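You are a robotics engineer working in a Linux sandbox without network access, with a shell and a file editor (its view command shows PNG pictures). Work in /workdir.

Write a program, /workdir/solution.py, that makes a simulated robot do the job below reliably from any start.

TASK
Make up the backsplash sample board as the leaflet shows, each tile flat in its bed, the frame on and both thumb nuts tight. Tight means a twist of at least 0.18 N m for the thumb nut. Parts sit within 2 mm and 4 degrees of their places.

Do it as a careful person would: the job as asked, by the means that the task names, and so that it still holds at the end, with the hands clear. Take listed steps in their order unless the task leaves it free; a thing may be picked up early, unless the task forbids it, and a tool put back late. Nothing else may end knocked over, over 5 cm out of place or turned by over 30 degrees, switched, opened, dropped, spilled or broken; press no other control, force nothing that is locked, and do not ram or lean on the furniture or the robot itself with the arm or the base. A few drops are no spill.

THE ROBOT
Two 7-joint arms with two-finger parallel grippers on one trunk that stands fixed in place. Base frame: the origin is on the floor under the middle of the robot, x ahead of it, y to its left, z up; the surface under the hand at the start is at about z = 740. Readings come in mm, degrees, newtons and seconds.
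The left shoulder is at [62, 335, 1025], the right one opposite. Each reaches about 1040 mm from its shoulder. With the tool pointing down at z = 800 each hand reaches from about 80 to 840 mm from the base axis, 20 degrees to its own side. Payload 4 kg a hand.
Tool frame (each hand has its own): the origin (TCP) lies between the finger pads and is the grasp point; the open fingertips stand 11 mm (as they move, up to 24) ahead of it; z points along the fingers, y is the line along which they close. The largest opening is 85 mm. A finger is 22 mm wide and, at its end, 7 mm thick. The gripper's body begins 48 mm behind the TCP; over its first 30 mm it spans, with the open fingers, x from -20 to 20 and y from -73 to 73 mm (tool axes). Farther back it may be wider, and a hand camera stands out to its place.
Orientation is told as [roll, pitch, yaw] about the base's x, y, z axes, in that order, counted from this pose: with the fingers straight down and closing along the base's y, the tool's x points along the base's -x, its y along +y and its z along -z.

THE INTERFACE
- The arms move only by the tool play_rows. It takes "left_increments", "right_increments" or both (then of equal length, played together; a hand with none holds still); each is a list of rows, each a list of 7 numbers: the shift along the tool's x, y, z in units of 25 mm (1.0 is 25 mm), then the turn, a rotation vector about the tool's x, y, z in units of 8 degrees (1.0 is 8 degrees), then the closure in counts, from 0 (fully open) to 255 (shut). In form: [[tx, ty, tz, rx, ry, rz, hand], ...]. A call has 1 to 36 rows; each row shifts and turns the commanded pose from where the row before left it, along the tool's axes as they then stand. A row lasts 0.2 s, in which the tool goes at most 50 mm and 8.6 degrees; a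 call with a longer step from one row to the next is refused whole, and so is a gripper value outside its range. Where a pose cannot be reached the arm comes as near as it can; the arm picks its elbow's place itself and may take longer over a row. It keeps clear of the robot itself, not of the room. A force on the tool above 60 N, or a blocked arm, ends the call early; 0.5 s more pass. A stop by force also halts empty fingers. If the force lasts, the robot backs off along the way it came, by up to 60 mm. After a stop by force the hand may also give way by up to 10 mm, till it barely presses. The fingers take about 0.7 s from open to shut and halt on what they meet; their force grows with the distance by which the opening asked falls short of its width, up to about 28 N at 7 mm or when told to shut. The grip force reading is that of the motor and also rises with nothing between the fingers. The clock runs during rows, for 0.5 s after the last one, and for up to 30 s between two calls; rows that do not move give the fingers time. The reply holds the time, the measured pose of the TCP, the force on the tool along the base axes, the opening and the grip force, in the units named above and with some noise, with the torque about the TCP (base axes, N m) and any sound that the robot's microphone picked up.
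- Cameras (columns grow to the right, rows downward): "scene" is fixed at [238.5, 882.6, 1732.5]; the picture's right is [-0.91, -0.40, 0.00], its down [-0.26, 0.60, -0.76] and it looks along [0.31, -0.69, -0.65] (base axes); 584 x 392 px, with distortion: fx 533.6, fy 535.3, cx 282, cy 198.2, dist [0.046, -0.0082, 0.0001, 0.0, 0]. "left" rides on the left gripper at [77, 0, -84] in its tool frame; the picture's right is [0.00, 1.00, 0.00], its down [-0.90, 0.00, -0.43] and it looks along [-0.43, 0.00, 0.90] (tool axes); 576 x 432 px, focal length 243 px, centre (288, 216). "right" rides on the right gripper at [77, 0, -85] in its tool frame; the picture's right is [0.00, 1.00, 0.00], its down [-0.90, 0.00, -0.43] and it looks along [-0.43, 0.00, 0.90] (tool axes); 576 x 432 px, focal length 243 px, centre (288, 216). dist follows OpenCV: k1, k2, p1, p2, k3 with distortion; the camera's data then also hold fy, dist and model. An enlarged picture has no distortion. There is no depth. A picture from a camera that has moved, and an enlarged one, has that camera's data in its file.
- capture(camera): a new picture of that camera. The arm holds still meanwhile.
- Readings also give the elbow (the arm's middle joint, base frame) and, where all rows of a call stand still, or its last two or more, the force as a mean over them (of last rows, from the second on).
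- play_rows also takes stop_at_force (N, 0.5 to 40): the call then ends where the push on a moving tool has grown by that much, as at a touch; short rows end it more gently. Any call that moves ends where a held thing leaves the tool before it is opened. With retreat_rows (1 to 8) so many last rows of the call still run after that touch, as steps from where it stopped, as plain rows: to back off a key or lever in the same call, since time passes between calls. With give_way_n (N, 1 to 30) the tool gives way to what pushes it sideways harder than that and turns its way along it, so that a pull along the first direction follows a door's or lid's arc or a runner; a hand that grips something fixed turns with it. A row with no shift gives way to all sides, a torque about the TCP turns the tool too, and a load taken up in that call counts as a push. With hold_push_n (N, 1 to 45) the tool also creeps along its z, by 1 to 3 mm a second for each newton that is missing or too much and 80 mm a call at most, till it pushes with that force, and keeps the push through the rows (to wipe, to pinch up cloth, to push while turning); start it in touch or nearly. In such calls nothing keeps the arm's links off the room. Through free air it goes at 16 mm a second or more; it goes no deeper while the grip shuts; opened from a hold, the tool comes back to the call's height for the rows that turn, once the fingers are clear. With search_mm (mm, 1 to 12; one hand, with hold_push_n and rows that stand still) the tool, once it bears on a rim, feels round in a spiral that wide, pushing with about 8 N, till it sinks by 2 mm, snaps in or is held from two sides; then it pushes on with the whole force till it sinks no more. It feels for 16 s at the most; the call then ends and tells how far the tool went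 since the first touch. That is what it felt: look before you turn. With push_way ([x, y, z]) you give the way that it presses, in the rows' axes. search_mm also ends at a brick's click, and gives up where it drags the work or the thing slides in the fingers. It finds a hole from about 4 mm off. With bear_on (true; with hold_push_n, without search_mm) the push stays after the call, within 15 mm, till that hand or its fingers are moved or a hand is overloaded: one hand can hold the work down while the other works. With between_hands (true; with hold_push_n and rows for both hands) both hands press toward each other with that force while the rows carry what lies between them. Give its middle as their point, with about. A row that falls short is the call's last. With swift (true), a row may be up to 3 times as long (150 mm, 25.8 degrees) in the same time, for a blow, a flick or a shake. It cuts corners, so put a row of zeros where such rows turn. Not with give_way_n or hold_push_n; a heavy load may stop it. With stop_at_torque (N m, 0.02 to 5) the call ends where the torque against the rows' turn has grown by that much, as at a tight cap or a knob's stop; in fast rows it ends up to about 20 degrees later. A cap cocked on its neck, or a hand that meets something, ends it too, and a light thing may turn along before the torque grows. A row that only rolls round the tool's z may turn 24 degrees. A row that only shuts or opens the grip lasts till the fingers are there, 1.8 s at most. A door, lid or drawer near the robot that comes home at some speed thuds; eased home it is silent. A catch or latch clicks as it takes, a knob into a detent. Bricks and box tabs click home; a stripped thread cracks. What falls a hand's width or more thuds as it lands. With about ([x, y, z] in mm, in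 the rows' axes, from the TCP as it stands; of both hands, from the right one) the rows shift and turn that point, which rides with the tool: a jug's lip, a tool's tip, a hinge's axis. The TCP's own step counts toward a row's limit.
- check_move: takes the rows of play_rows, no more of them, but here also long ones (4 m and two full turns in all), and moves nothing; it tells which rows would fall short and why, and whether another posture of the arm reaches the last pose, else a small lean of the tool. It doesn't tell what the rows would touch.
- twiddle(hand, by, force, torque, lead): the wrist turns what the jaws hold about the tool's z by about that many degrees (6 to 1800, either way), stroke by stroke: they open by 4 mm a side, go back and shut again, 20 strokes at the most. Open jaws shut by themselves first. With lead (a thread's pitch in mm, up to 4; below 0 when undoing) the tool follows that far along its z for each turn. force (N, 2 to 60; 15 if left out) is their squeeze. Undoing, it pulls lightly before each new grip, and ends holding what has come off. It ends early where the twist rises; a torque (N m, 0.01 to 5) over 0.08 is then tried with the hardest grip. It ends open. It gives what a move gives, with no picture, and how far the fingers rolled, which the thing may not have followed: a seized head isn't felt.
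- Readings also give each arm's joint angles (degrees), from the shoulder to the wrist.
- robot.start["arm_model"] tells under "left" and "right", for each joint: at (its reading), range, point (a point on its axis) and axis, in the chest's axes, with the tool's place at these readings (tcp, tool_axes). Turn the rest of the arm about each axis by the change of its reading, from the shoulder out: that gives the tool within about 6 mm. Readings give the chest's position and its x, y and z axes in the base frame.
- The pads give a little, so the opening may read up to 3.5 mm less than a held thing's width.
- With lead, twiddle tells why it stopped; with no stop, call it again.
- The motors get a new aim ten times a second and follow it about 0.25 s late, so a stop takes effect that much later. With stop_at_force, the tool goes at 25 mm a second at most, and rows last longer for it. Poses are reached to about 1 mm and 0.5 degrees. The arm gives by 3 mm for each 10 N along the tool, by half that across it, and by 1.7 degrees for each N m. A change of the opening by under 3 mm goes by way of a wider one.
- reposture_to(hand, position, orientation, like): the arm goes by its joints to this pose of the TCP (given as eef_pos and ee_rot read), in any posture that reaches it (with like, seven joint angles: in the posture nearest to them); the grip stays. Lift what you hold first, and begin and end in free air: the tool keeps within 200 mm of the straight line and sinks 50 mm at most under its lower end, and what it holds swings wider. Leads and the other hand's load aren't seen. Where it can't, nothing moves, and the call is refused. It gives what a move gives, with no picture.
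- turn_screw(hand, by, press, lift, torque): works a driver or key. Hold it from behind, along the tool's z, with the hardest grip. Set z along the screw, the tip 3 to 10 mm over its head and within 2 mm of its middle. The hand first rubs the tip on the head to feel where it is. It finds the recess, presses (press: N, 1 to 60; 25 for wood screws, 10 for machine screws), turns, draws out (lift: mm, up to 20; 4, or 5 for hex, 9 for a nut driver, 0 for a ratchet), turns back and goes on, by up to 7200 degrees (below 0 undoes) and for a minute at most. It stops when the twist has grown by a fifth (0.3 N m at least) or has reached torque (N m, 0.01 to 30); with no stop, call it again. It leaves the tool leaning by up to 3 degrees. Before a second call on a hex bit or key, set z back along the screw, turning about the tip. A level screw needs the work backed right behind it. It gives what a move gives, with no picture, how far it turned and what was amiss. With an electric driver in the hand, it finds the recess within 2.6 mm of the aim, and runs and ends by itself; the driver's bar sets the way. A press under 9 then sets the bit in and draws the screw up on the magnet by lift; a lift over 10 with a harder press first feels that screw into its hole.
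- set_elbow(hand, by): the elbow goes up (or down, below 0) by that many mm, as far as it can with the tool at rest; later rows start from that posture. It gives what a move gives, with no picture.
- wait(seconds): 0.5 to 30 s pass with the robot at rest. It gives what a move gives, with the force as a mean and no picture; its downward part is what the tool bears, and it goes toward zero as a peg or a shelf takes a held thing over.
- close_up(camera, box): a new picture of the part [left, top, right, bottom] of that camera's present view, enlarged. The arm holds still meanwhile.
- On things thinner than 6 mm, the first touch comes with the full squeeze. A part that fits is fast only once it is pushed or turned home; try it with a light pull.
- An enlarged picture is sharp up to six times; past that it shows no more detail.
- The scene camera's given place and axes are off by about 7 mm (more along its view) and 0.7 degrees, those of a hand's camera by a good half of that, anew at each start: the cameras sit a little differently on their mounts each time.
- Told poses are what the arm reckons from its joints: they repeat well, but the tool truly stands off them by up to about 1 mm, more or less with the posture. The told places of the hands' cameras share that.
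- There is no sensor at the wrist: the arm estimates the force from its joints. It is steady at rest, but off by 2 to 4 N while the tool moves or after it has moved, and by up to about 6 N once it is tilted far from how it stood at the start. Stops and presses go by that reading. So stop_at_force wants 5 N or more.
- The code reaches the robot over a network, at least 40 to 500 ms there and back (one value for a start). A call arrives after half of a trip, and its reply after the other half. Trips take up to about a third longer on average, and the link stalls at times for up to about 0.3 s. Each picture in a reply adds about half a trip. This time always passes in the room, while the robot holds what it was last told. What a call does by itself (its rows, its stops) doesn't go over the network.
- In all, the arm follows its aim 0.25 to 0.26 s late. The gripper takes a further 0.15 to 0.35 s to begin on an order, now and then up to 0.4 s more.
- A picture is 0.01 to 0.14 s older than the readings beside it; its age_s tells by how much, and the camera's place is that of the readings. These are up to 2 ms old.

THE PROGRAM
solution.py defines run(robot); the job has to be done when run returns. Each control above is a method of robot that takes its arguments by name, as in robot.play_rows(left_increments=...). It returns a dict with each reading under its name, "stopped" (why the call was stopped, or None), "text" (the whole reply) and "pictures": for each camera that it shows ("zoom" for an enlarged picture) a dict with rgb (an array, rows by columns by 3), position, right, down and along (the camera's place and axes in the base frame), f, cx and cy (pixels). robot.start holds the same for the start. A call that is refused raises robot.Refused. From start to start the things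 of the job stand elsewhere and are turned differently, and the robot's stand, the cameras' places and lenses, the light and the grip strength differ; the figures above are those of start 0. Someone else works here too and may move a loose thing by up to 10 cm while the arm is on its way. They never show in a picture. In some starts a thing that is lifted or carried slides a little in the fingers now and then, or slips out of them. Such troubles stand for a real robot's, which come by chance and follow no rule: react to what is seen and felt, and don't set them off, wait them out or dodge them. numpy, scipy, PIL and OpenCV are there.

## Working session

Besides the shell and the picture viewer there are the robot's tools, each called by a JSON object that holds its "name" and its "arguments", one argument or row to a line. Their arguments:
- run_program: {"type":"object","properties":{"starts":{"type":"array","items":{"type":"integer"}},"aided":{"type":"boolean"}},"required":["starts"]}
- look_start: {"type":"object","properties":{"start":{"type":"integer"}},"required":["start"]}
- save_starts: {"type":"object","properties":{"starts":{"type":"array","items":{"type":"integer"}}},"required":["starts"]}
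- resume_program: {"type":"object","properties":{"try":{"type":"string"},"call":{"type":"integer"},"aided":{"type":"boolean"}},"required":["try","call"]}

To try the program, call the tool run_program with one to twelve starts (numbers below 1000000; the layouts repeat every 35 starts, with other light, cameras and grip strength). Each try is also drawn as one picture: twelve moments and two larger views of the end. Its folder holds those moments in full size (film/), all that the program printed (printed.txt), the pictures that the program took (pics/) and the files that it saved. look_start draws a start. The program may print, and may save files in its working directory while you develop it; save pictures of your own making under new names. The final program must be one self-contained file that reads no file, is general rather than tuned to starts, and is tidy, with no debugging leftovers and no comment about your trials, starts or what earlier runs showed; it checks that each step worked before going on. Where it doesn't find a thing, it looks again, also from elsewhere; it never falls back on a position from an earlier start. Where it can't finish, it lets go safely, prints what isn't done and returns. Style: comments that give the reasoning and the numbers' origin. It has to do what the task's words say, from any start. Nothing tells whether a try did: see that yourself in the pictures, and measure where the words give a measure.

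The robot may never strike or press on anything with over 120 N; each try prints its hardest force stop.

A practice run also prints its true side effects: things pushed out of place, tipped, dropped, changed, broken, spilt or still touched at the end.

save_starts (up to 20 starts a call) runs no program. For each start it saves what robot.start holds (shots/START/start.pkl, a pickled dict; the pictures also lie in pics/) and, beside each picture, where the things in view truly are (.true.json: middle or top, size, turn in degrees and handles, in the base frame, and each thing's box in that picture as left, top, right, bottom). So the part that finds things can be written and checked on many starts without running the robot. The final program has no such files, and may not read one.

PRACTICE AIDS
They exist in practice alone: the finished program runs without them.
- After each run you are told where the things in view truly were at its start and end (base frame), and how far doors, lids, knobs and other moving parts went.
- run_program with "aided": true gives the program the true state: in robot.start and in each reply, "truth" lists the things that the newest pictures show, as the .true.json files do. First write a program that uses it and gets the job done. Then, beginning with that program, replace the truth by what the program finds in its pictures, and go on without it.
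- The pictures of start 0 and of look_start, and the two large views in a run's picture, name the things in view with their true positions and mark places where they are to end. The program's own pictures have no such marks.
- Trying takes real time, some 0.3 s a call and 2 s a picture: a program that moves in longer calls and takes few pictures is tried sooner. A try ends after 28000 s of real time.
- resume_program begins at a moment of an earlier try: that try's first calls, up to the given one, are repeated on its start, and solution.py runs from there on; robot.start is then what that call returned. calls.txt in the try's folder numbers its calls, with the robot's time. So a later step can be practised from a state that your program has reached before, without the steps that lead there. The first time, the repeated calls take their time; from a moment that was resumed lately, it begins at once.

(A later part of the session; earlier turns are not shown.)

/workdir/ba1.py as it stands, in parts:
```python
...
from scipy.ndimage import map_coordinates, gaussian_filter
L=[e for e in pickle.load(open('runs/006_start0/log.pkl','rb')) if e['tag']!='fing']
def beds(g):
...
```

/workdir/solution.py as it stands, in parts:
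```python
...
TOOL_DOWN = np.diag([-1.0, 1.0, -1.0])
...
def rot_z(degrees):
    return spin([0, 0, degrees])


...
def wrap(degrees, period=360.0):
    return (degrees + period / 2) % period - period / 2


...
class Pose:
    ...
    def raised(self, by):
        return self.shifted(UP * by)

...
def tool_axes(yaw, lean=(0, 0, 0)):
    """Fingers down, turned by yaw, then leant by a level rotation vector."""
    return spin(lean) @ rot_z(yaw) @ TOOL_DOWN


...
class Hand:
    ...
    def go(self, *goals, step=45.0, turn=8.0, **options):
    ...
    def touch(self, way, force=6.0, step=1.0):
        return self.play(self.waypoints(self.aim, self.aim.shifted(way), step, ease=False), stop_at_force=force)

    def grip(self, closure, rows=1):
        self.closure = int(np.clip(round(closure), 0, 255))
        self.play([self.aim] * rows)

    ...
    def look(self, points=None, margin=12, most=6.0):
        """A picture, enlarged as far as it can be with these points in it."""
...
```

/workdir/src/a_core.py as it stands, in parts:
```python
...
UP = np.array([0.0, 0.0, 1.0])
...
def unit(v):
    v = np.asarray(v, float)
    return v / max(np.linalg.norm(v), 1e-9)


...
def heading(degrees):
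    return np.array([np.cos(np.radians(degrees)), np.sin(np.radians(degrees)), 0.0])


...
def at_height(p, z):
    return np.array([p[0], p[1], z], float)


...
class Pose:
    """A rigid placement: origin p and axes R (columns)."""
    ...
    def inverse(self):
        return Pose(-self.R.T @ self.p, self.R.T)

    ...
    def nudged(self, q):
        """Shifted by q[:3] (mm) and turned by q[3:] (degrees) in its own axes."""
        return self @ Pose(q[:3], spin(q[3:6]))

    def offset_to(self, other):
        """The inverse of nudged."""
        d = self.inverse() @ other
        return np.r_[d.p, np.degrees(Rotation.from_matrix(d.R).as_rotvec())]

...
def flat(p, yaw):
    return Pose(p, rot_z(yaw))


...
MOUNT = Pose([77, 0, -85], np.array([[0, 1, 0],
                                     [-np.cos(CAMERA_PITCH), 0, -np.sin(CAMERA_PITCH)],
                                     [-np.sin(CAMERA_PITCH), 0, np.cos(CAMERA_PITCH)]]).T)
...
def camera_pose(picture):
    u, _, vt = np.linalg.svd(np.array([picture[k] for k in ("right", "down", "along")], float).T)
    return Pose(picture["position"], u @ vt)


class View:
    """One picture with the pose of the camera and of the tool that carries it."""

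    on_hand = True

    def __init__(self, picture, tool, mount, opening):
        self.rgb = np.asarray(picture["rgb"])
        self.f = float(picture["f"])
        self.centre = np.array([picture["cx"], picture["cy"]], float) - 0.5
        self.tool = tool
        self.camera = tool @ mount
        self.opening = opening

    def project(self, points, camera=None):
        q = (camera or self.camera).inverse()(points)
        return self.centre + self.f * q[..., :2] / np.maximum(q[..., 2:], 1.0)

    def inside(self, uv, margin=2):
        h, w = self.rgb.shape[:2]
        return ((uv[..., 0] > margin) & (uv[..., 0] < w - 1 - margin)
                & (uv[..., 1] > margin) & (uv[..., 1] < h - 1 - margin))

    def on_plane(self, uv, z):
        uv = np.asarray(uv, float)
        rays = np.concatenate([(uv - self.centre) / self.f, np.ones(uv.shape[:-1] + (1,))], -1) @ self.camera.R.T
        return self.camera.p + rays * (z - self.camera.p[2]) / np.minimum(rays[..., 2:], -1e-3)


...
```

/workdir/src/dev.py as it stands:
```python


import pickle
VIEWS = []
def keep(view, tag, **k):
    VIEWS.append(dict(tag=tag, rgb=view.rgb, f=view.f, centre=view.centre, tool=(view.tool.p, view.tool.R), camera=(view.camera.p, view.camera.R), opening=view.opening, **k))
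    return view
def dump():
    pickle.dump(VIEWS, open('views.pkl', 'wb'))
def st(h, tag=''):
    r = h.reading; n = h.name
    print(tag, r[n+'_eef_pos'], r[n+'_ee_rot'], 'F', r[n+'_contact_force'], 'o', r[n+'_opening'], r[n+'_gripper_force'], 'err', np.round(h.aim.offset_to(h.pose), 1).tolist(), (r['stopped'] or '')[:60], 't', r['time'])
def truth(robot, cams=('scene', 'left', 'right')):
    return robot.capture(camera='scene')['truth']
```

```bash
cd /workdir
cat > src/b_model.py <<'E'


THICK = 10.0
FLOOR, RIB, BEARER, STUD = 14.0, 18.0, 24.5, 44.0
STUD_X = 121.0
SIZES = {"travertine": (100, 50), "slate": (64, 23), "short black": (40, 23), "long amber": (92, 23),
         "marble": (40, 23), "long black": (92, 23), "medium amber": (64, 23)}
STEPS = [[("travertine", -52, 54), ("travertine", 52, 54)],
         [("slate", -70, 13.5), ("short black", -14, 13.5), ("long amber", 56, 13.5)],
         [("marble", -82, -13.5), ("long black", -12, -13.5), ("medium amber", 70, -13.5)],
         [("travertine", -52, -54), ("travertine", 52, -54)]]
BEDS = [bed for step in STEPS for bed in step]
PLAY = 0.5


def tip_reach(opening):
    return float(np.interp(opening, [0, 11, 21, 28, 38, 52, 58, 72, 85], [24.3, 24.6, 24.3, 23.9, 22.8, 20.9, 19.6, 16.1, 11.2]))


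def counts(opening):
    return (85.8 - opening) / 0.339


class Block:
    """A box, given by the pose of its middle and its full size."""

    def __init__(self, pose, size):
        self.pose, self.half = pose, np.array(size, float) / 2

    def hides(self, eye, points):
        """Which points lie behind the box as seen from eye (slab test)."""
        back = self.pose.inverse()
        start = back(eye)
        rays = back(points) - start
        rays = np.where(np.abs(rays) < 1e-9, 1e-9, rays)
        a, b = (-self.half - start) / rays, (self.half - start) / rays
        enter, leave = np.minimum(a, b).max(-1), np.maximum(a, b).min(-1)
        return (enter < leave) & (enter < 0.995) & (leave > 0)


def span(pose, x, y, z):
    ends = np.array([x, y, z], float)
    return Block(pose @ Pose(ends.mean(1)), np.abs(ends[:, 1] - ends[:, 0]))


def gripper_blocks(tool, opening):
    half, tip = opening / 2, tip_reach(opening)
    blocks = [span(tool, (-40, 40), (-42, 42), (-140, -46))]
    for s in (1, -1):
        blocks += [span(tool, (-13, 13), (s * (half - 1.5), s * (half + 9)), (tip - 42, tip + 2)),
                   span(tool, (-16, 16), (s * (half + 4), s * (half + 27)), (tip - 60, tip - 24)),
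                   span(tool, (-21, 21), (s * max(half - 14, 4), s * (half + 36)), (-75, tip - 44)),
                   span(tool, (-21, 21), (s * 4, s * 76), (-75, -42))]
    return blocks


class Shape:
    """Short straight pieces of a thing's upper edges, in the thing's own axes."""

    def __init__(self):
        self.pieces = []

    def edge(self, a, b, out, wall, bright=False, piece=10.0, trim=1.5):
        a, b = np.array(a, float), np.array(b, float)
        length = np.linalg.norm(b - a) - 2 * trim
        along = unit(b - a)
        n = max(1, int(round(length / piece)))
        for i in range(n):
            self.pieces.append(np.r_[a + along * (trim + length * (i + 0.5) / n), along * length / n / 2, out, wall, bright])
        return self

    def rectangle(self, x, y, length, width, z, wall, hole=False, **options):
        for nx, ny in ((1, 0), (-1, 0), (0, 1), (0, -1)):
            middle = np.array([x + nx * length / 2, y + ny * width / 2, z])
            half = np.array([abs(ny) * length / 2, abs(nx) * width / 2, 0])
            self.edge(middle - half, middle + half, np.array([nx, ny, 0]) * (-1 if hole else 1), wall, **options)
        return self

    def circle(self, x, y, diameter, z, wall, hole=False, n=16):
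        for angle in np.arange(n) * 360.0 / n:
            out = heading(angle)
            middle, half = out * diameter / 2 + [x, y, z], heading(angle + 90) * diameter / n
            self.edge(middle - half, middle + half, -out if hole else out, wall, trim=0)
        return self

    def done(self):
        table = np.array(self.pieces)
        self.points, self.halves, self.outs = table[:, 0:3], table[:, 3:6], table[:, 6:9]
        self.walls, self.bright = table[:, 9], table[:, 10] > 0
        return self


def grid_shape():
    shape = Shape().rectangle(0, 0, 211, 165, RIB, RIB - FLOOR, bright=True)
    for kind, x, y in BEDS:
        length, width = SIZES[kind]
        shape.rectangle(x, y, length + 2 * PLAY, width + 2 * PLAY, RIB, RIB - FLOOR, hole=True, bright=True, trim=3)
    return shape.done()


GRID = grid_shape()
TILE_SHAPES = {kind: Shape().rectangle(0, 0, *size, THICK, THICK, piece=7).done() for kind, size in SIZES.items()}


def tile_block(kind, pose, margin=0.0):
    length, width = SIZES[kind]
    return Block(pose @ Pose(UP * THICK / 2), np.array([length, width, THICK]) + 2 * margin)


def bed_pose(board, bed):
    return board @ Pose([bed[1], bed[2], FLOOR])


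def bearer_blocks(board):
    return [span(board, (s * 107.5, s * 134.5), (-46, 46), (FLOOR, BEARER)) for s in (1, -1)] + \
           [span(board, (s * 117, s * 125), (-4, 4), (BEARER, STUD)) for s in (1, -1)]
E
cat > src/c_edges.py <<'E'


def toned(view):
    """The picture with its darks lifted, so that an edge counts alike in sun and shade."""
    if not hasattr(view, "tones"):
        view.tones = cv2.GaussianBlur(128 * np.log1p(view.rgb.astype(np.float32) / 40), (0, 0), 0.7)
    return view.tones


class Profiles:
    """How strongly the picture changes across each visible piece of a shape, near where it is expected."""

    STEP = 0.5

    def __init__(self, view, pose, shape, reach, blocks=()):
        points, halves, outs = pose(shape.points), shape.halves @ pose.R.T, shape.outs @ pose.R.T
        eye = view.camera.p
        facing = ((eye - points) * outs).sum(1) > 0
        feet = points - np.outer(shape.walls * facing, pose.R[:, 2])
        seen = np.ones(len(points), bool)
        foot_seen = facing.copy()
        for end in (points - halves, points + halves):
            seen &= view.inside(view.project(end), 4)
        for block in list(blocks) + gripper_blocks(view.tool, view.opening) * view.on_hand:
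            seen &= ~(block.hides(eye, points - halves) | block.hides(eye, points + halves))
            foot_seen &= ~block.hides(eye, feet)
        self.view, self.index = view, np.flatnonzero(seen)
        self.local = shape.points[seen]
        if not seen.any():
            return
        points, halves, outs, feet = points[seen], halves[seen], outs[seen], feet[seen]
        self.uv = view.project(points)
        along = (view.project(points + halves) - view.project(points - halves)) / 2
        normal = along[:, ::-1] * [1, -1] / np.linalg.norm(along, axis=1, keepdims=True)
        scale = ((view.project(points + outs) - self.uv) * normal).sum(1)
        self.normal, self.scale = normal * np.sign(scale)[:, None], np.maximum(np.abs(scale), 1e-3)
        self.wall = np.clip(((view.project(feet) - self.uv) * self.normal).sum(1), 0, None) * foot_seen[seen]
        self.facing = facing[seen]
        half = int(np.ceil((reach * self.scale.max() + 2) / self.STEP))
        self.offsets = np.arange(-half, half + 1) * self.STEP
        top = self.change(self.uv, along, shape.bright[seen])
        foot = self.change(self.uv + self.normal * self.wall[:, None], along, shape.bright[seen])
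        self.top = top
        self.strength = np.where(self.wall[:, None] > 0, 0.6 * (np.sqrt(top) + np.sqrt(foot)), np.sqrt(top))

    def change(self, uv, along, bright):
        lines = uv[:, None] + along[:, None] * np.linspace(-1, 1, 9)[None, :, None]
        grid = (lines[:, :, None] + self.normal[:, None, None] * self.offsets[None, None, :, None]).astype(np.float32)
        colours = cv2.remap(toned(self.view), grid.reshape(-1, len(self.offsets), 2), None, cv2.INTER_LINEAR,
                            borderMode=cv2.BORDER_REPLICATE).reshape(len(uv), 9, -1, 3).mean(1)
        slope = np.gradient(colours, self.STEP, axis=1)
        grey = slope.mean(2)
        colourful = np.sqrt(grey ** 2 + 2 * ((slope - grey[..., None]) ** 2).sum(2))
        return np.where(bright[:, None], np.maximum(-grey, 0), colourful)

    def shift(self, pose, camera=None):
        """How many pixels each piece lies outside where it was expected, for another pose."""
        return ((self.view.project(pose(self.local), camera) - self.uv) * self.normal).sum(1)

    def peaks(self, pose, reach):
        """The strongest edge within reach of each piece: its offset in pixels and its weight."""
        near = np.abs(self.offsets - self.shift(pose)[:, None]) <= np.maximum(reach * self.scale, 1.3)[:, None]
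        # Where the wall shows clear of the upper edge, only the upper edge is sharp enough to measure by.
        strength = np.where(self.wall[:, None] > 4, self.top, self.strength ** 2)
        k = np.clip(np.where(near, strength, -1).argmax(1), 1, len(self.offsets) - 2)
        a, b, c = (strength[np.arange(len(k)), k + i] for i in (-1, 0, 1))
        found = (b >= a) & (b >= c) & (b > 1.5)
        offset = self.offsets[k] + self.STEP * np.clip(0.5 * (a - c) / np.minimum(a - 2 * b + c, -1e-6), -1, 1)
        return offset, found * np.minimum(1, b / 8) ** 0.5 * np.where(self.facing, 0.6, 1.0)


def profiles(views, pose, shape, reach, blocks=()):
    return [p for p in (Profiles(view, pose, shape, reach, blocks) for view in views) if len(p.index)]


def best_shift(views, pose, shape, reach, turn, blocks=()):
    """The pose, within reach mm and turn degrees in the thing's plane, at which its edges fit best."""
    radius = np.linalg.norm(shape.points[:, :2], axis=1).max()
    seen = profiles(views, pose, shape, reach + np.radians(turn) * radius, blocks)
    if not seen:
        return pose
    step = reach / 10
    steps = np.linspace(-reach, reach, 21)
    turns = np.linspace(-turn, turn, 2 * int(np.ceil(np.radians(turn) * radius / step / 1.5)) + 1)
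    trials = np.array(list(itertools.product(steps, steps, turns)), np.float32)
    score = np.zeros(len(trials))
    for p in seen:
        rates = np.array([p.shift(pose.nudged(np.eye(6)[i] * 0.1)) * 10 for i in (0, 1, 5)], np.float32) / p.STEP
        wide = cv2.GaussianBlur(p.strength.astype(np.float32), (0, 1), max(0.5, 0.5 * step * np.median(p.scale) / p.STEP))
        for i, row in enumerate(wide):
            score += row[np.clip(np.rint(trials @ rates[:, i]).astype(int) + len(row) // 2, 0, len(row) - 1)]
    x, y, angle = trials[score.argmax()]
    return pose.nudged(np.array([x, y, 0, 0, 0, angle]))


class Fit:
    """A measured pose, the share of visible pieces that agree with it, and its standard errors."""

    def __init__(self, pose, support=0.0, count=0, sigma=None, sides=0.0):
        self.pose, self.support, self.count, self.sides = pose, support, count, sides
        self.sigma = np.full(6, np.inf) if sigma is None else sigma


def refine(views, pose, shape, freedom, blocks=(), reaches=(1.5, 0.8, 0.6), expected=None):
    """Least-squares pose from the edges; freedom gives the spread allowed about the expected pose."""
    freedom = np.maximum(np.array(freedom, float), 1e-3)
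    expected = expected or pose
    for reach in reaches:
        seen = profiles(views, pose, shape, reach, blocks)
        if not seen:
            return Fit(pose)
        peaks = [p.peaks(pose, reach) for p in seen]
        offset, weight = (np.concatenate(column) for column in zip(*peaks))
        scale = np.concatenate([p.scale for p in seen])
        noise = np.hypot(0.3, 0.06 * scale)
        rates = np.array([np.concatenate([p.shift(pose.nudged(q * 0.1)) * 10 for p in seen]) for q in np.eye(6)]).T
        q, pull = np.zeros(6), pose.offset_to(expected)
        for width in (4, 2, 1.5, 1.5, 1.5):
            trust = (weight / noise) ** 2 / (1 + ((offset - rates @ q) / noise / width) ** 2) ** 2
            normal = rates.T @ (rates * trust[:, None]) + np.diag(freedom ** -2.0)
            q = np.linalg.solve(normal, rates.T @ (trust * offset) + pull / freedom ** 2)
        pose = pose.nudged(q)
    good = (weight > 0.3) & (np.abs(offset - rates @ q) < np.maximum(0.9, 0.3 * scale))
    outs = np.concatenate([shape.outs[p.index] for p in seen])
    sides = [good[outs @ heading(a) > 0.7] for a in (0, 90, 180, 270)]
    return Fit(pose, float(good.mean()), int(good.sum()), np.sqrt(np.diag(np.linalg.inv(normal))),
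               min((side.mean() for side in sides if len(side) > 1), default=0.0))


def locate(views, pose, shape, reach, turn, freedom, blocks=()):
    found = best_shift(views, pose, shape, reach, turn, blocks)
    if reach > 6:
        found = best_shift(views, found, shape, reach / 4, turn / 4, blocks)
    return refine(views, found, shape, freedom, blocks)


def calibrate(views, board, blocks, height):
    """The camera's true place on the hand, and the board's, from views of the grid at several turns."""
    mount = MOUNT
    boards = [locate([v], board, GRID, 10, 2.5, (9, 9, 4, 1, 1, 3), blocks).pose for v in views]
    marks = []
    for view, pose in zip(views, boards):
        for p in profiles([view], pose, GRID, 0.8, blocks):
            marks.append((p, *p.peaks(pose, 0.8)))
    board = flat(at_height(board.p, height), board.yaw)

    def misses(q):
        pose, fixed = board.nudged(np.r_[q[:2], 0, 0, 0, q[2]]), mount.nudged(q[3:])
        return np.concatenate([(p.shift(pose, p.view.tool @ fixed) - offset) * weight / p.scale
                               for p, offset, weight in marks] + [q[3:] / [4, 4, 4, 0.4, 0.4, 0.4] * 0.2])

    q = least_squares(misses, np.zeros(9), loss="soft_l1", f_scale=0.2).x
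    return mount.nudged(q[3:]), board.nudged(np.r_[q[:2], 0, 0, 0, q[2]]), float(np.median(np.abs(misses(q)[:-6][misses(q)[:-6] != 0])))
E
sed -i 's/^    """One picture with the pose of the camera and of the tool that carries it."""/&\n\n    on_hand = True/' src/a_core.py
cat > tl.py <<'E'
# dev loader
import glob,pickle,json,sys,time
for f in sorted(glob.glob('/workdir/src/[a-z]_*.py')): exec(compile(open(f).read(),f,'exec'))
def mkview(d,mount=None):
    tool=Pose(*d['tool']); m=mount or (tool.inverse()@Pose(*d['camera']))
    v=View(dict(rgb=d['rgb'],f=d['f'],cx=d['centre'][0]+.5,cy=d['centre'][1]+.5),tool,m,d['opening']); v.tag=d['tag']; v.d=d
    return v
def load(run,mount=None): return [mkview(d,mount) for d in pickle.load(open(glob.glob(f'/workdir/runs/{run}*/views.pkl')[0],'rb'))]
def canvas(v,k=2): return cv2.resize(v.rgb[:,:,::-1],None,fx=k,fy=k,interpolation=cv2.INTER_CUBIC)
def dl(im,v,a,b,col,k=2):
    u=(v.project(np.array([a,b]))+.5)*k-.5
    if abs(u).max()<1e4: cv2.line(im,tuple(int(x*16) for x in u[0]),tuple(int(x*16) for x in u[1]),col,1,cv2.LINE_AA,4)
def dshape(im,v,pose,sh,col=(0,0,255),k=2):
    for p,h in zip(sh.points,sh.halves): dl(im,v,pose(p-h*.5),pose(p+h*.5),col,k)
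def dblock(im,v,b,col=(0,255,0),k=2):
    for s in itertools.product((1,-1),repeat=3):
        for i in range(3):
            if s[i]>0:
                t=np.array(s);t[i]=-1;dl(im,v,b.pose(b.half*s),b.pose(b.half*t),col,k)
def tile_ims(ims,cols,out):
    ims=list(ims)
    while len(ims)%cols: ims.append(ims[0]*0)
    cv2.imwrite(out,np.vstack([np.hstack(ims[i:i+cols]) for i in range(0,len(ims),cols)]))
def P(p): return f'{np.round(p.p,2).tolist()} yaw {p.yaw:.2f} tilt {p.tilt:.2f}'
E
cat > t1.py <<'E'
from tl import *
L=pickle.load(open('runs/006_start0/log.pkl','rb'))
V=[View(e['pic'],camera_pose(e['pic'])@MOUNT.inverse(),MOUNT,e['last']['right_opening']) for e in L]
for v in V[-4:]: print(np.round(V[-1].tool.offset_to(v.tool),3))
B=flat([641,-102,740],-87)
t=time.time()
for sel in ([0,1,2,3,4,5],[0,2,4],[1,3],[0,4],[0,1,2,3,4,5,8,9]):
    m,b,e=calibrate([V[i] for i in sel],B,bearer_blocks(B),740);print(sel,np.round(MOUNT.offset_to(m),2),P(b),e,time.time()-t)
V=[View(e['pic'],camera_pose(e['pic'])@MOUNT.inverse(),m,e['last']['right_opening']) for e in L]
for v in V[:12]:
    f=locate([v],b,GRID,3,1,(5,5,1,.3,.3,2),bearer_blocks(b));print(np.round(b.offset_to(f.pose),2),round(f.support,2),f.count,np.round(f.sigma,2))
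ims=[]
for i in (0,10,13,14):
    v=V[i];im=canvas(v,1.5);dshape(im,v,b,GRID,k=1.5)
    for bl in bearer_blocks(b)+[span(b,(-140,140),(-97,97),(0,14)),span(b,(-100,100),(-97,-87),(14,14))]: dblock(im,v,bl,k=1.5)
    for bl in gripper_blocks(v.tool,v.opening)[1:]: dblock(im,v,bl,(255,255,0),k=1.5)
    ims.append(im)
tile_ims(ims,2,'pics/s.png')
E
python3 t1.py
```

```text
[-0.008  0.    -0.007 -0.    -0.005 -0.   ]
[-0.    -0.005 -0.     0.003 -0.     0.001]
[0. 0. 0. 0. 0. 0.]
[0. 0. 0. 0. 0. 0.]
[0, 1, 2, 3, 4, 5] [ 1.48 -2.55  2.4   0.24 -0.24  0.1 ] [641.86, -100.88, 740.0] yaw -86.70 tilt 0.00 0.10800157228377427 0.362886905670166
[0, 2, 4] [ 0.7  -2.    2.36  0.37  0.07 -0.14] [641.9, -100.88, 740.0] yaw -86.37 tilt 0.00 0.10043851710444988 0.5489745140075684
[1, 3] [ 0.29 -2.27  2.59  0.31  0.07  0.07] [641.86, -100.71, 740.0] yaw -86.57 tilt 0.00 0.08603439575783282 0.6759021282196045
[0, 4] [ 1.02 -0.28  3.04  0.83 -0.04 -0.03] [641.91, -100.96, 740.0] yaw -86.52 tilt 0.00 0.10418240996099468 0.7996556758880615
[0, 1, 2, 3, 4, 5, 8, 9] [ 1.43 -2.75  2.23  0.17 -0.29  0.34] [641.87, -100.87, 740.0] yaw -86.95 tilt 0.00 0.106180148792293 1.2130722999572754
[ 0.26 -0.14  1.4   0.13 -0.12  0.01] 0.77 219 [0.04 0.04 0.12 0.09 0.07 0.02]
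[ 0.2  -0.33  1.95 -0.14 -0.27  0.01] 0.86 229 [0.04 0.03 0.07 0.08 0.06 0.02]
[-0.15 -0.14  0.72 -0.64 -0.06  0.01] 0.83 202 [0.05 0.03 0.11 0.09 0.08 0.02]
[ 0.08 -0.16  0.73 -0.57 -0.2   0.01] 0.81 211 [0.04 0.03 0.1  0.08 0.06 0.02]
[-0.03 -0.11  0.53 -0.65 -0.04 -0.01] 0.8 230 [0.04 0.03 0.1  0.09 0.07 0.02]
[ 0.19 -0.12  0.55 -0.19  0.23  0.03] 0.85 213 [0.06 0.04 0.14 0.11 0.08 0.02]
[ 0.47 -0.14  0.58  0.03 -0.56 -0.08] 0.84 240 [0.04 0.04 0.1  0.09 0.08 0.03]
[ 0.43 -0.09  0.65  0.19 -0.41 -0.08] 0.83 236 [0.04 0.04 0.11 0.09 0.08 0.03]
[-0.04  0.26 -0.6  -0.18 -0.03 -0.03] 1.0 65 [0.04 0.07 0.11 0.15 0.15 0.06]
[ 0.17  0.12 -0.79 -0.12 -0.11 -0.06] 1.0 43 [0.09 0.09 0.13 0.2  0.13 0.06]
[ 1.1   0.7  -0.7  -0.1   0.05 -0.02] 0.88 29 [0.1  0.22 0.4  0.25 0.24 0.11]
[ 1.3   0.69 -0.64 -0.09  0.09 -0.03] 0.82 27 [0.07 0.15 0.39 0.25 0.24 0.07]
```

View /workdir/pics/s.png

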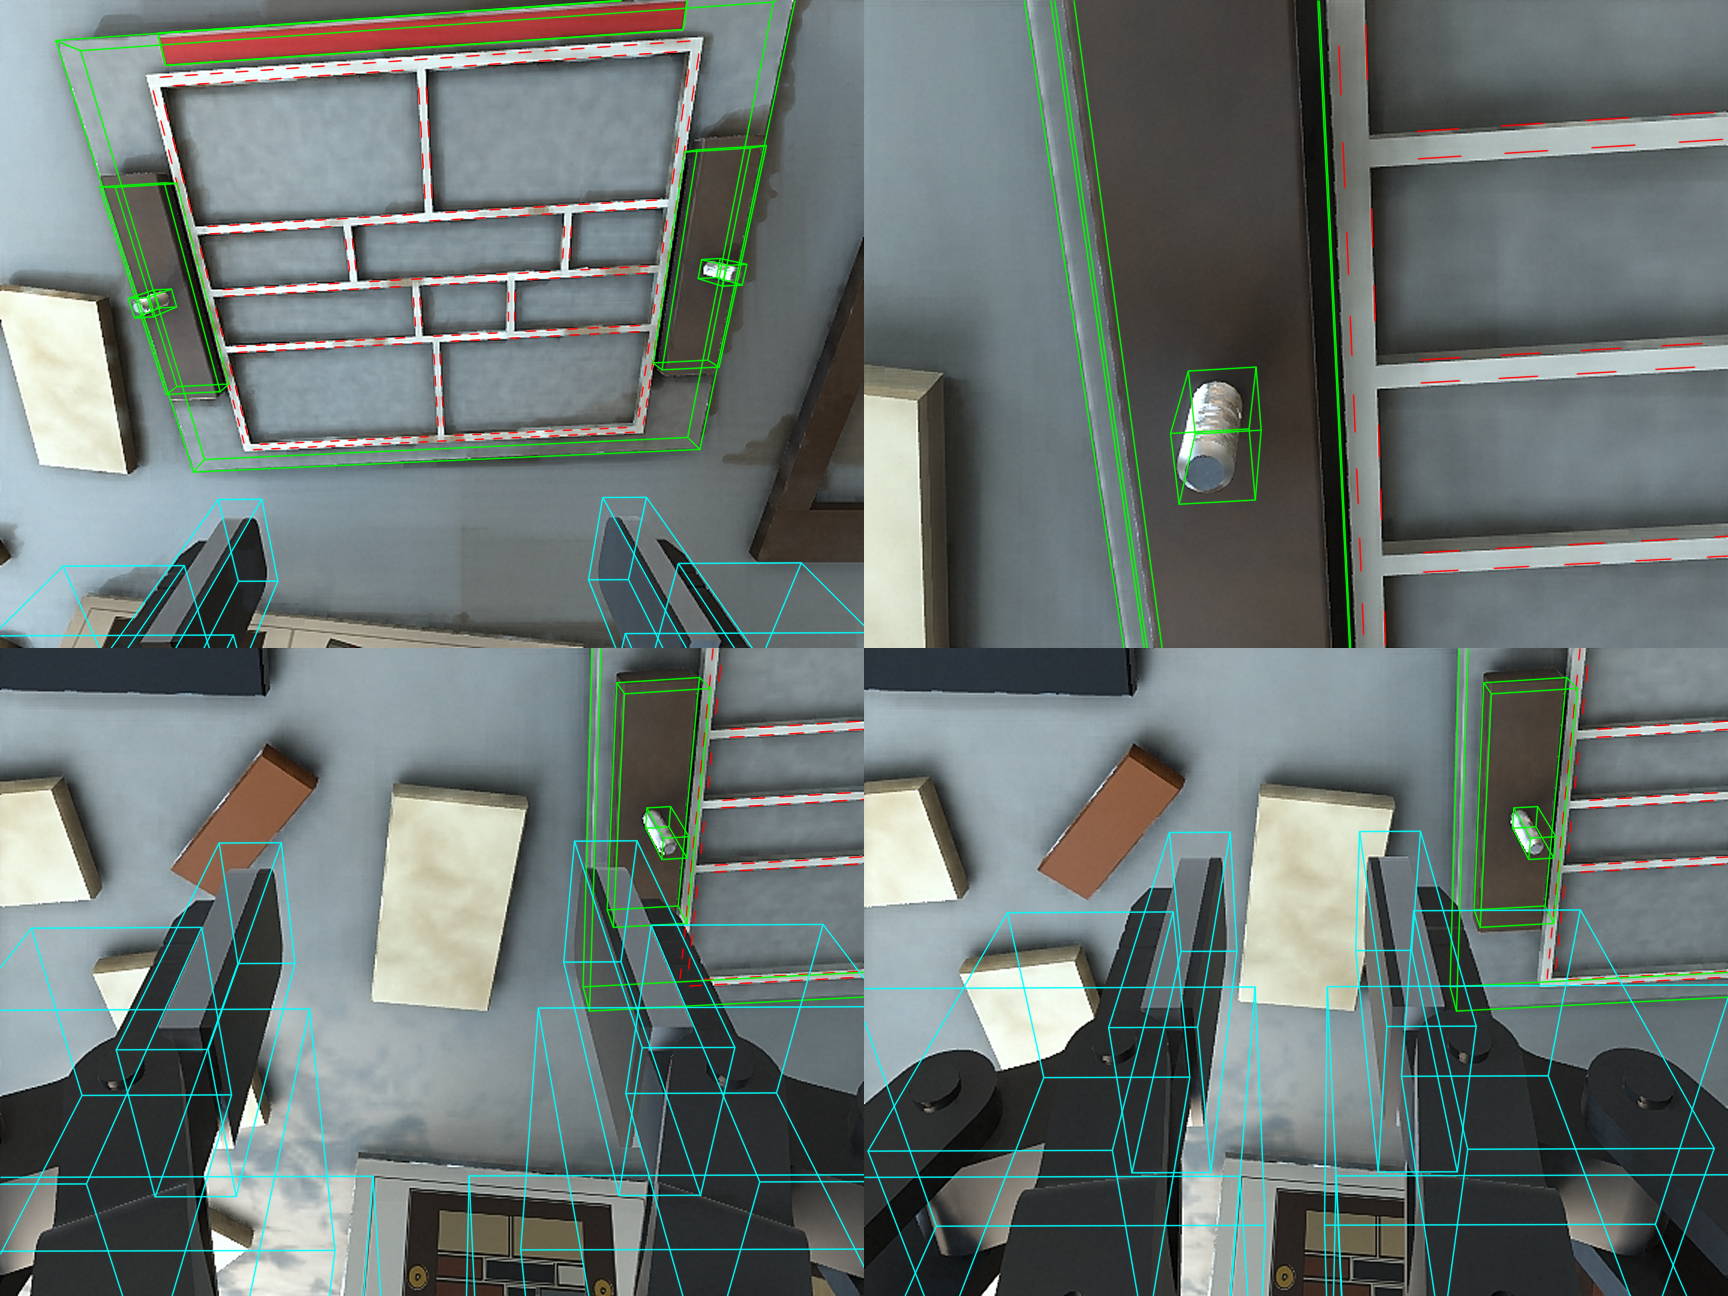

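```bash
cd /workdir; python3 - <<'E'
import re
s=open('src/b_model.py').read()
s=s.replace("(s * max(half - 14, 4), s * (half + 36))","(s * (0.85 * half), s * (half + 38))").replace("(s * 4, s * 76), (-75, -42)","(s * 0.5 * half, s * 76), (-75, -42)").replace("(-46, 46)","(-50.5, 50.5)")
s=s.replace("211, 165","213, 167").replace("(-13, 13), (s * (half - 1.5), s * (half + 9)), (tip - 42, tip + 2)","(-12.5, 12.5), (s * (half - 1), s * (half + 9)), (tip - 42, tip + 1)").replace("(s * (half + 4), s * (half + 27)), (tip - 60, tip - 24)","(s * (half + 4), s * (half + 22)), (tip - 60, tip - 12)")
open('src/b_model.py','w').write(s)
E
cat > t1.py <<'E'
from tl import *
L=pickle.load(open('runs/006_start0/log.pkl','rb'))
V=[View(e['pic'],camera_pose(e['pic'])@MOUNT.inverse(),MOUNT,e['last']['right_opening']) for e in L]
B=flat([641,-102,740],-87)
for sel in ([0,2,4],[1,3],[0,4],[0,1,2,3,4,5],[0,1,2,3,4,5,8,9,10,11]):
    m,b,e=calibrate([V[i] for i in sel],B,bearer_blocks(B),740);print(sel,np.round(MOUNT.offset_to(m),2),P(b),round(e,3))
V=[View(e['pic'],camera_pose(e['pic'])@MOUNT.inverse(),m,e['last']['right_opening']) for e in L]
nout=len(Shape().rectangle(0,0,213,167,0,0).pieces)
for v in V[:12]:
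    f=locate([v],b,GRID,3,1,(5,5,1,.3,.3,2),bearer_blocks(b))
    p=Profiles(v,f.pose,GRID,1,bearer_blocks(b));o,w=p.peaks(f.pose,1);o=o/p.scale
    cl=[(w>.3)&(p.index<nout)&~p.facing,(w>.3)&(p.index<nout)&p.facing,(w>.3)&(p.index>=nout)&~p.facing,(w>.3)&(p.index>=nout)&p.facing]
    print(np.round(b.offset_to(f.pose),2),round(f.support,2),f.count,[(int(c.sum()),round(float(np.median(o[c])),2)) if c.any() else None for c in cl])
E
python3 t1.py
```

```text
[0, 2, 4] [ 0.97 -3.88  1.63 -0.14 -0.01 -0.09] [641.88, -100.91, 740.0] yaw -86.45 tilt 0.00 0.067
[1, 3] [ 0.7  -3.93  1.66 -0.17 -0.01 -0.01] [641.9, -100.79, 740.0] yaw -86.53 tilt 0.00 0.059
[0, 4] [ 1.11 -3.72  1.69 -0.11 -0.07 -0.04] [641.88, -100.95, 740.0] yaw -86.52 tilt 0.00 0.066
[0, 1, 2, 3, 4, 5] [ 1.59 -3.87  1.64 -0.15 -0.48  0.86] [641.86, -100.91, 740.0] yaw -87.51 tilt 0.00 0.073
[0, 1, 2, 3, 4, 5, 8, 9, 10, 11] [ 1.19 -3.38  1.72 -0.03 -0.18  0.24] [641.84, -100.9, 740.0] yaw -86.82 tilt 0.00 0.081
[ 0.1   0.03  0.11 -0.04 -0.01  0.01] 0.97 277 [(74, 0.01), None, (74, 0.02), (130, 0.12)]
[-0.15 -0.05  0.03 -0.05 -0.1  -0.01] 0.99 263 [(63, 0.01), None, (94, 0.06), (109, 0.02)]
[-0.23  0.1  -0.05  0.04 -0.11 -0.01] 0.97 238 [(55, 0.01), None, (73, 0.03), (115, 0.09)]
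[ 0.    0.03  0.2   0.14 -0.1  -0.01] 0.98 255 [(61, 0.02), None, (74, 0.04), (122, 0.09)]
[-0.02  0.06  0.08  0.11 -0.04 -0.01] 0.94 268 [(74, 0.03), None, (74, 0.02), (124, 0.09)]
[ 0.16 -0.05  0.17  0.02 -0.11 -0.01] 0.98 244 [(55, 0.0), None, (73, 0.03), (121, 0.08)]
[ 0.13 -0.03  0.15 -0.11 -0.01 -0.02] 0.94 270 [(74, 0.02), None, (74, 0.02), (134, 0.0)]
[ 0.13 -0.03  0.2  -0.11 -0.01 -0.02] 0.95 271 [(74, 0.02), None, (74, 0.02), (135, -0.01)]
[-0.09  0.02 -0.24 -0.04  0.   -0.03] 1.0 65 [None, None, (33, 0.01), (32, 0.07)]
[ 0.04 -0.13 -0.35 -0.02 -0.08 -0.06] 1.0 43 [None, None, (20, 0.01), (23, 0.07)]
[-0.02  0.1  -0.21 -0.05  0.04  0.01] 1.0 33 [None, (7, 0.08), (15, 0.02), (11, 0.08)]
[ 0.13  0.17 -0.33 -0.03  0.01 -0.03] 1.0 33 [(8, 0.01), None, (10, 0.01), (15, 0.07)]
```

```bash
cd /workdir; cat > exp1.py <<'E'
KINDS=['travertine','travertine','slate','short black','long amber','marble','long black','medium amber','travertine','travertine']
def tpose(t): return flat([t['centre'][0],t['centre'][1],t['foot_top_z'][0]],t['yaw'])
def P(p): return f'{np.round(p.p,2).tolist()} yaw {p.yaw:.2f} tilt {p.tilt:.2f}'
def safe_yaw(y): return 140+wrap(y-140,180)
def corners(kind,pose):
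    l,w=SIZES[kind]; return pose([[a*l/2,b*w/2,z] for a in(1,-1) for b in(1,-1) for z in (0,10)])
def calib(h,B):
    V=[]
    for yaw,off in [(60,[0,0,0]),(150,[0,0,0]),(220,[-40,-40,0])]:
        h.go(Pose(B.p+off+UP*170+heading(yaw)*30,tool_axes(yaw))); V.append(keep(h.look(),'cal'))
    h.mount,B,e=calibrate(V,B,bearer_blocks(B),740); print('cal',np.round(MOUNT.offset_to(h.mount),2),P(B),e)
    return B
def run(robot):
    L,R=Hand(robot,'left'),Hand(robot,'right')
    T=robot.start['truth']; B=tpose(T[0]); tiles=[tpose(t) for t in T[1:11]]
    L.go(Pose([400,450,1000],tool_axes(90)))
    h=R; h.go(Pose(at_height(h.aim.p,950),tool_axes(90)))
    B=calib(h,B); placed=[]
    for i in range(9):
        bed=BEDS[i];kind=bed[0];l,w=SIZES[kind];t=tiles[i]; depth=5.5 if i<2 else 3.5
        t=flat(t.p,safe_yaw(t.yaw)+180)
        h.closure=int(counts(w+12))
        h.go(h.aim.raised(840-h.aim.p[2]),Pose(at_height(t.p,840),t.R@rot_z(180)@TOOL_DOWN),Pose(at_height(t.p,800),t.R@rot_z(180)@TOOL_DOWN))
        v=keep(h.look(corners(kind,t)),'tile',kind=kind)
        f=locate([v],t,TILE_SHAPES[kind],5,4,(5,5,1,.3,.3,4)); print('##',kind,np.round(t.offset_to(f.pose),2),round(f.support,2),f.count)
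        t=flat(at_height(f.pose.p,740),f.pose.yaw); Rt=t.R@rot_z(180)@TOOL_DOWN
        tip=tip_reach(h.opening)
        h.go(Pose(t.p+UP*(tip+4),Rt),step=15,stop_at_force=8); h.touch(-UP*8); z0=h.pose.p[2]-tip
        h.go(Pose(at_height(t.p,z0+10-depth+tip_reach(w)),Rt)); st(h,' pre %.2f'%z0)
        h.grip(255); st(h,' grip')
        g=h.pose.inverse()@flat(at_height(t.p,z0),t.yaw)
        h.go(h.aim.raised(35),step=12); 
        v=keep(h.look(corners(kind,h.pose@g)),'held',kind=kind)
        f=locate([v],v.tool@g,TILE_SHAPES[kind],3,3,(5,5,3,3,5,4)); print(' held',np.round((v.tool@g).offset_to(f.pose),2),round(f.support,2),f.count,np.round(f.sigma,2),h.opening)
        g=v.tool.inverse()@f.pose
        def target(B):
            b=bed_pose(B,bed); return flat(b.p,safe_yaw(b.yaw)+180)
        tg=target(B)@g.inverse()
        h.go(h.aim.raised(tg.p[2]+45-h.aim.p[2]),tg.raised(45),tg.raised(28),step=25,turn=6)
        v=keep(h.look(np.r_[corners(kind,h.pose@g),corners(kind,target(B))],margin=40),'hover',kind=kind)
        f=refine([v],v.tool@g,TILE_SHAPES[kind],(5,5,3,3,5,4)); print(' hover',np.round((v.tool@g).offset_to(f.pose),2),round(f.support,2),f.count,np.round(f.sigma,2))
        g=v.tool.inverse()@f.pose
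        bl=bearer_blocks(B)+[tile_block(k,p,.5) for k,p in placed]
        fb=locate([v],B,GRID,2,1,(3,3,1,.15,.15,1),bl+[tile_block(kind,f.pose,1)]); print(' board',np.round(B.offset_to(fb.pose),2),round(fb.support,2),fb.count,np.round(fb.sigma,2))
        B=flat(fb.pose.p,fb.pose.yaw); tb=target(B); tg=tb@g.inverse()
        h.go(tg.raised(6),step=8)
        for k in range(4):
            e=tb.raised(6).offset_to(h.pose@g); print('  e',np.round(e,2))
            if max(abs(e[0]),abs(e[1])+abs(e[5])*l/115)<.25: break
            new=(h.aim@g).nudged(-e*[1,1,0,0,0,1])@g.inverse()
            h.go(new.nudged(np.array([1,1,-3,0,0,1.5])),new,step=3)
        h.touch(-UP*8,step=1); print(' down',np.round(tb.offset_to(h.pose@g),2),h.force)
        h.grip(counts(w+5)); h.go(h.aim.raised(40),step=12)
        v=keep(h.look(corners(kind,tb),margin=40),'after',kind=kind)
        f=locate([v],tb,TILE_SHAPES[kind],2,2,(5,5,3,5,5,4)); print(' after',np.round(tb.offset_to(f.pose),2),round(f.support,2),f.count,np.round(f.sigma,2))
        placed.append((kind,tb))
    dump()
    h.go(h.aim.raised(150))
    for t in truth(robot)[1:11]: print(t['foot_top_z'],t['tilt'],end=' ')
E
cat src/[a-z]_*.py src/dev.py exp1.py > solution.py
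```

```text
(no output)
```

{"name": "run_program", "arguments": {
  "starts": [0],
  "aided": true
}}

```text
start 0: the program ran to its end; ended at 385 s after 180 calls; force stops 0; side effects: none; picture: runs/009_start0/film.png
truly, at the start (base frame, mm): sample board middle [641.0, -102.0, 762.0], turned -87.0 degrees; travertine tile middle [698.0, -295.0, 745.0], turned 173.0 degrees; travertine tile middle [671.0, -483.0, 745.0], turned -85.0 degrees; medium slate strip middle [673.0, -573.0, 745.0], turned 178.0 degrees; short glass strip middle [542.0, -578.0, 745.0], turned -98.0 degrees; long glass strip middle [547.0, -382.0, 745.0], turned -85.0 degrees; short marble strip middle [581.0, -486.0, 745.0], turned 8.0 degrees; long glass strip middle [595.0, -401.0, 745.0], turned -92.0 degrees; medium glass strip middle [661.0, -370.0, 745.0], turned -39.0 degrees; travertine tile middle [774.0, -409.0, 745.0], turned -172.0 degrees; travertine tile middle [897.0, -449.0, 745.0], turned -133.0 degrees; sample frame middle [675.0, 198.0, 744.0], turned 0.0 degrees; thumb nut middle [597.0, 327.0, 747.0], turned -180.0 degrees; thumb nut middle [896.0, 340.0, 747.0], turned -144.0 degrees; model end wall middle [610.0, -637.0, 780.0], turned 0.0 degrees; model partition middle [610.0, -679.0, 780.0], turned 0.0 degrees
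truly, at the end (base frame, mm): sample board middle [641.0, -102.0, 762.0], turned -87.0 degrees; travertine tile middle [692.0, -47.0, 759.0], turned 93.0 degrees; travertine tile middle [698.0, -150.0, 759.0], turned -87.0 degrees; medium slate strip middle [673.0, -572.0, 745.0], turned 177.0 degrees; short glass strip middle [654.0, -87.0, 759.0], turned -87.0 degrees; long glass strip middle [668.0, -156.0, 765.0], turned -87.0 degrees; short marble strip middle [580.0, -487.0, 745.0], turned 9.0 degrees; long glass strip middle [626.0, -90.0, 759.0], turned -87.0 degrees; medium glass strip middle [632.0, -172.0, 759.0], turned -87.0 degrees; travertine tile middle [584.0, -53.0, 759.0], turned 93.0 degrees; travertine tile middle [897.0, -449.0, 745.0], turned -133.0 degrees; sample frame middle [675.0, 198.0, 744.0], turned 0.0 degrees; thumb nut middle [597.0, 327.0, 747.0], turned -180.0 degrees; thumb nut middle [896.0, 340.0, 747.0], turned -144.0 degrees; tile leaflet middle [973.0, -142.0, 873.0], turned -98.0 degrees
 0.36 -0.05  0.68] 1.0 14 [0.21 0.31 0.28 2.01 0.5  0.06] 22.8
 hover [ 0.11  0.08 -0.14  0.66 -0.29 -0.  ] 0.93 14 [0.26 0.35 0.34 2.31 0.61 0.07]
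 board [ 0.18 -0.16 -0.27  0.04  0.01 -0.01] 0.85 40 [0.09 0.07 0.22 0.12 0.12 0.06]
  e [ 0.17 -1.19 -1.16  0.02 -0.03  0.43]
  e [ 0.08 -0.4  -2.06 -0.18 -0.13 -0.07]
  e [ 0.79 -0.24 -1.96 -0.18 -0.13 -0.17]
  e [-0.35  0.19 -2.16 -0.08 -0.03 -0.27]
 down [ 0.04 -0.14  1.74 -0.08 -0.03  0.13] [ 0.5 -0.8  2.1]
 after [ 1.   -0.23  1.2  -0.6  -1.21 -0.05] 0.94 30 [0.16 0.16 0.28 0.99 0.23 0.05]
## medium amber [ 0.71 -0.87 -1.68  0.06 -0.05 -0.31] 1.0 24
 pre 740.68 [659.9, -372.0, 770.9] [0.1, -0.2, 140.7] F [1.1, -1.8, 0.6] o 35.1 0.0 err [-0.3, 1.4, 0.5, -0.1, -0.2, -0.0]  t 313.4
 grip [659.9, -371.9, 770.8] [0.1, -0.2, 140.7] F [1.1, -0.7, 0.9] o 22.8 27.7 err [-0.4, 1.3, 0.6, -0.1, -0.2, -0.0]  t 314.9
 held [ 1.53 -1.12 -2.04  1.15  1.68 -0.79] 1.0 13 [0.24 0.1  0.32 0.54 0.26 0.11] 22.8
 hover [-1.12 -0.54 -0.57 -0.54 -1.16  1.22] 1.0 11 [0.25 0.13 0.32 0.72 0.26 0.13]
 board [-0.16 -0.44  0.1   0.   -0.02  0.03] 0.87 26 [0.1  0.14 0.29 0.14 0.13 0.08]
  e [ 0.91 -2.23 -1.38 -0.28 -0.08  0.2 ]
  e [-0.18  0.4  -0.98 -0.18 -0.18  0.01]
  e [-0.1  -0.61 -1.18 -0.18 -0.08 -0.09]
  e [ 0.33 -0.14 -0.38 -0.18 -0.08  0.11]
 down [-0.02  0.68 -0.58 -0.18 -0.08 -0.19] [-0.5 -1.7  2.6]
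 after [ 1.77  0.44  2.13  0.31 -2.01 -0.1 ] 1.0 24 [0.19 0.15 0.29 0.91 0.28 0.09]
## travertine [-0.45 -0.67 -2.12 -0.    0.81 -0.43] 0.86 36
 pre 740.77 [772.2, -410.1, 767.3] [0.2, -0.3, -172.0] F [1.1, 0.6, -0.5] o 61.9 0.1 err [-1.5, 0.2, 1.1, -0.2, -0.3, -0.4]  t 352.2
 grip [772.3, -410.0, 767.9] [0.2, -0.2, -172.3] F [2.4, 0.1, 0.7] o 50.0 27.9 err [-1.4, 0.1, 0.5, -0.2, -0.2, -0.1]  t 354.2
 held [ 2.11 -1.77 -0.09 -0.13  0.03  0.41] 0.76 19 [1.32 0.77 2.93 2.46 2.66 0.68] 50.0
 hover [-0.88  0.55  0.4   0.08 -0.6  -0.11] 0.8 20 [0.59 0.54 1.62 2.12 2.38 0.63]
 board [-0.08  0.48  0.22  0.02  0.03 -0.01] 0.95 18 [0.15 0.06 0.2  0.14 0.15 0.13]
  e [ 0.97 -3.24 -0.74 -0.25 -0.27  0.1 ]
  e [-0.14  0.88 -0.35 -0.15 -0.17 -0.  ]
  e [ 0.54 -0.35 -0.44 -0.15 -0.27  0.3 ]
  e [ 0.34 -0.21 -0.44 -0.05 -0.27 -0.  ]
 down [ 0.38  0.44  5.25  0.05 -0.27 -0.01] [ 0.7 -1.5  1.4]
 after [ 0.99  0.22 -1.01  0.31  1.04  0.11] 0.86 36 [0.09 0.05 0.16 0.38 0.16 0.07]
[754.0, 764.0] 0 [754.0, 764.0] 0 [740.0, 750.0] 0 [754.0, 764.0] 0 [753.0, 776.0] 41 [740.0, 750.0] 0 [754.0, 764.0] 0 [754.0, 764.0] 0 [754.0, 764.0] 0 [740.0, 750.0] 0
```

```bash
cd /workdir; d=$(ls -d runs/* | tail -1); echo $d; head -42 $d/printed.txt | cut -c1-150
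```

```text
runs/009_start0
cal [ 1.28 -4.16  2.52 -0.16 -0.11 -0.04] [641.33, -101.72, 740.0] yaw -86.55 tilt 0.00 0.07663182412988065
## travertine [ 2.2  -0.09 -1.16  0.11  1.01 -0.07] 0.83 35
 pre 740.68 [699.7, -295.1, 766.0] [0.0, 0.0, 173.0] F [2.6, -0.6, 0.3] o 62.3 0.1 err [-0.5, -0.2, 0.3, 0.0, 0.0, -0.1]  t 30.0
 grip [700.0, -295.0, 766.2] [0.1, -0.1, 173.0] F [3.5, -0.3, -1.8] o 50.0 27.8 err [-0.2, -0.3, 0.1, -0.1, -0.1, -0.1]  t 32.1
 held [-1.87 -1.04 -1.06 -0.06  0.31  0.37] 0.83 19 [0.99 0.36 0.87 2.25 2.78 0.72] 50.0
 hover [ 0.01  0.77 -1.99 -0.96 -1.45  0.13] 0.95 18 [0.14 0.08 0.21 0.8  0.35 0.09]
 board [ 0.26 -0.14 -0.57  0.1  -0.07  0.07] 1.0 56 [0.06 0.05 0.11 0.11 0.09 0.05]
  e [-0.43 -0.27 -0.78 -0.1   0.06  0.11]
  e [ 0.47 -0.32 -0.58 -0.1   0.06  0.01]
  e [-0.3  -0.51 -0.68 -0.2  -0.04 -0.29]
  e [-0.02  0.06 -0.38  0.2   0.05  0.1 ]
 down [-0.45  0.39 -0.78  0.2  -0.05  0.1 ] [ 1.5 -0.7  2.4]
 after [-0.45 -0.35 -2.69  0.31  1.4  -0.17] 0.86 36 [0.09 0.04 0.15 0.3  0.13 0.06]
## travertine [ 0.75 -0.18 -1.7   0.1   0.16  0.11] 1.0 42
 pre 740.30 [670.4, -482.9, 765.9] [-0.1, 0.0, 95.0] F [2.2, -0.5, -0.2] o 61.6 0.0 err [-0.9, 0.4, 0.1, 0.1, 0.0, 0.1]  t 67.2
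 grip [670.0, -483.0, 766.1] [-0.1, 0.0, 94.9] F [1.6, 0.3, 0.9] o 50.0 27.7 err [-0.8, 0.8, -0.1, 0.1, 0.0, 0.2]  t 69.3
 held [ 1.66 -1.02 -2.62 -0.79  1.1   0.4 ] 1.0 21 [0.1  0.07 0.13 0.92 0.22 0.06] 50.0
 hover [ 0.57 -0.09  0.55  0.69 -1.06 -0.33] 1.0 20 [0.11 0.08 0.16 1.05 0.28 0.07]
 board [-0.05 -0.43 -0.36  0.03 -0.03 -0.  ] 1.0 52 [0.1  0.14 0.21 0.14 0.11 0.05]
  e [-0.44 -1.14 -0.67  0.11  0.24 -0.03]
  e [ 0.4  -0.6   0.13  0.11  0.24 -0.13]
  e [ 0.16  0.42  0.03  0.11  0.24 -0.13]
  e [-0.59 -0.41 -0.57  0.11  0.24  0.37]
 down [ 1.96  0.3  -0.77  0.11  0.24 -0.33] [ 1.6 -1.4  2.2]
 after [-0.23  0.18 -0.84  0.32  0.26 -0.04] 0.9 38 [0.08 0.04 0.13 0.28 0.12 0.05]
## slate [ 0.61 -1.31 -1.1   0.06 -0.17  0.49] 0.75 18
 pre 740.72 [672.9, -574.4, 771.2] [0.0, 0.0, 178.6] F [1.0, 0.2, -1.5] o 35.5 0.1 err [-0.7, 0.1, 0.2, 0.0, 0.0, -0.1]  t 108.5
 grip [673.9, -574.9, 774.5] [0.1, 0.1, 178.6] F [0.6, 0.2, 2.5] o 0.0 18.2 err [0.4, 0.6, -3.1, -0.1, 0.1, -0.1]  t 110.3
 held [ 2.23  2.19 -1.09  0.19  1.1  -1.14] 0.88 7 [0.9  0.6  1.82 2.1  3.84 0.77] 0.0
 hover [-0.   -0.51 -0.03  0.03  0.12 -0.11] 0.67 6 [5.   0.5  1.26 2.99 4.08 0.67]
 board [-0.17  0.38  0.46  0.15  0.01 -0.1 ] 0.88 44 [0.08 0.05 0.15 0.07 0.1  0.05]
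  e [-0.43 -2.75 -0.99 -0.06  0.02  0.12]
  e [-0.4  -0.11 -0.89 -0.16 -0.08 -0.18]
  e [ 0.82  0.54 -1.29 -0.16 -0.08  0.42]
  e [-0.21 -1.08 -0.69 -0.06  0.02 -0.38]
 down [ 0.26  0.31 -2.89 -0.06  0.02 -0.08] [ 2.7 -0.3 -0.1]
 after [-2.19 -0.05 -2.03 -0.12 -1.79  0.14] 0.88 21 [0.39 0.15 0.32 0.96 1.01 0.08]
## short black [ 1.58  0.18 -1.46  0.05 -0.09 -0.14] 1.0 16
 pre 740.47 [540.7, -580.0, 770.9] [0.0, 0.2, 82.3] F [2.8, -0.9, 1.1] o 35.9 0.0 err [0.6, 1.2, 0.3, 0.0, 0.2, -0.4]  t 151.1
 grip [540.8, -580.1, 770.8] [0.0, 0.2, 81.8] F [2.1, -0.4, 1.3] o 22.8 27.5 err [0.7, 1.1, 0.4, -0.0, 0.2, 0.1]  t 152.5
 held [ 1.45 -0.9  -0.17  0.2  -1.08  0.02] 1.0 6 [2.18 5.   2.48 1.64 1.77 1.49] 22.8
 hover [-0.06 -0.   -0.04  0.04 -0.23  0.12] 0.83 5 [2.2  5.   2.48 2.31 1.78 2.33]
```

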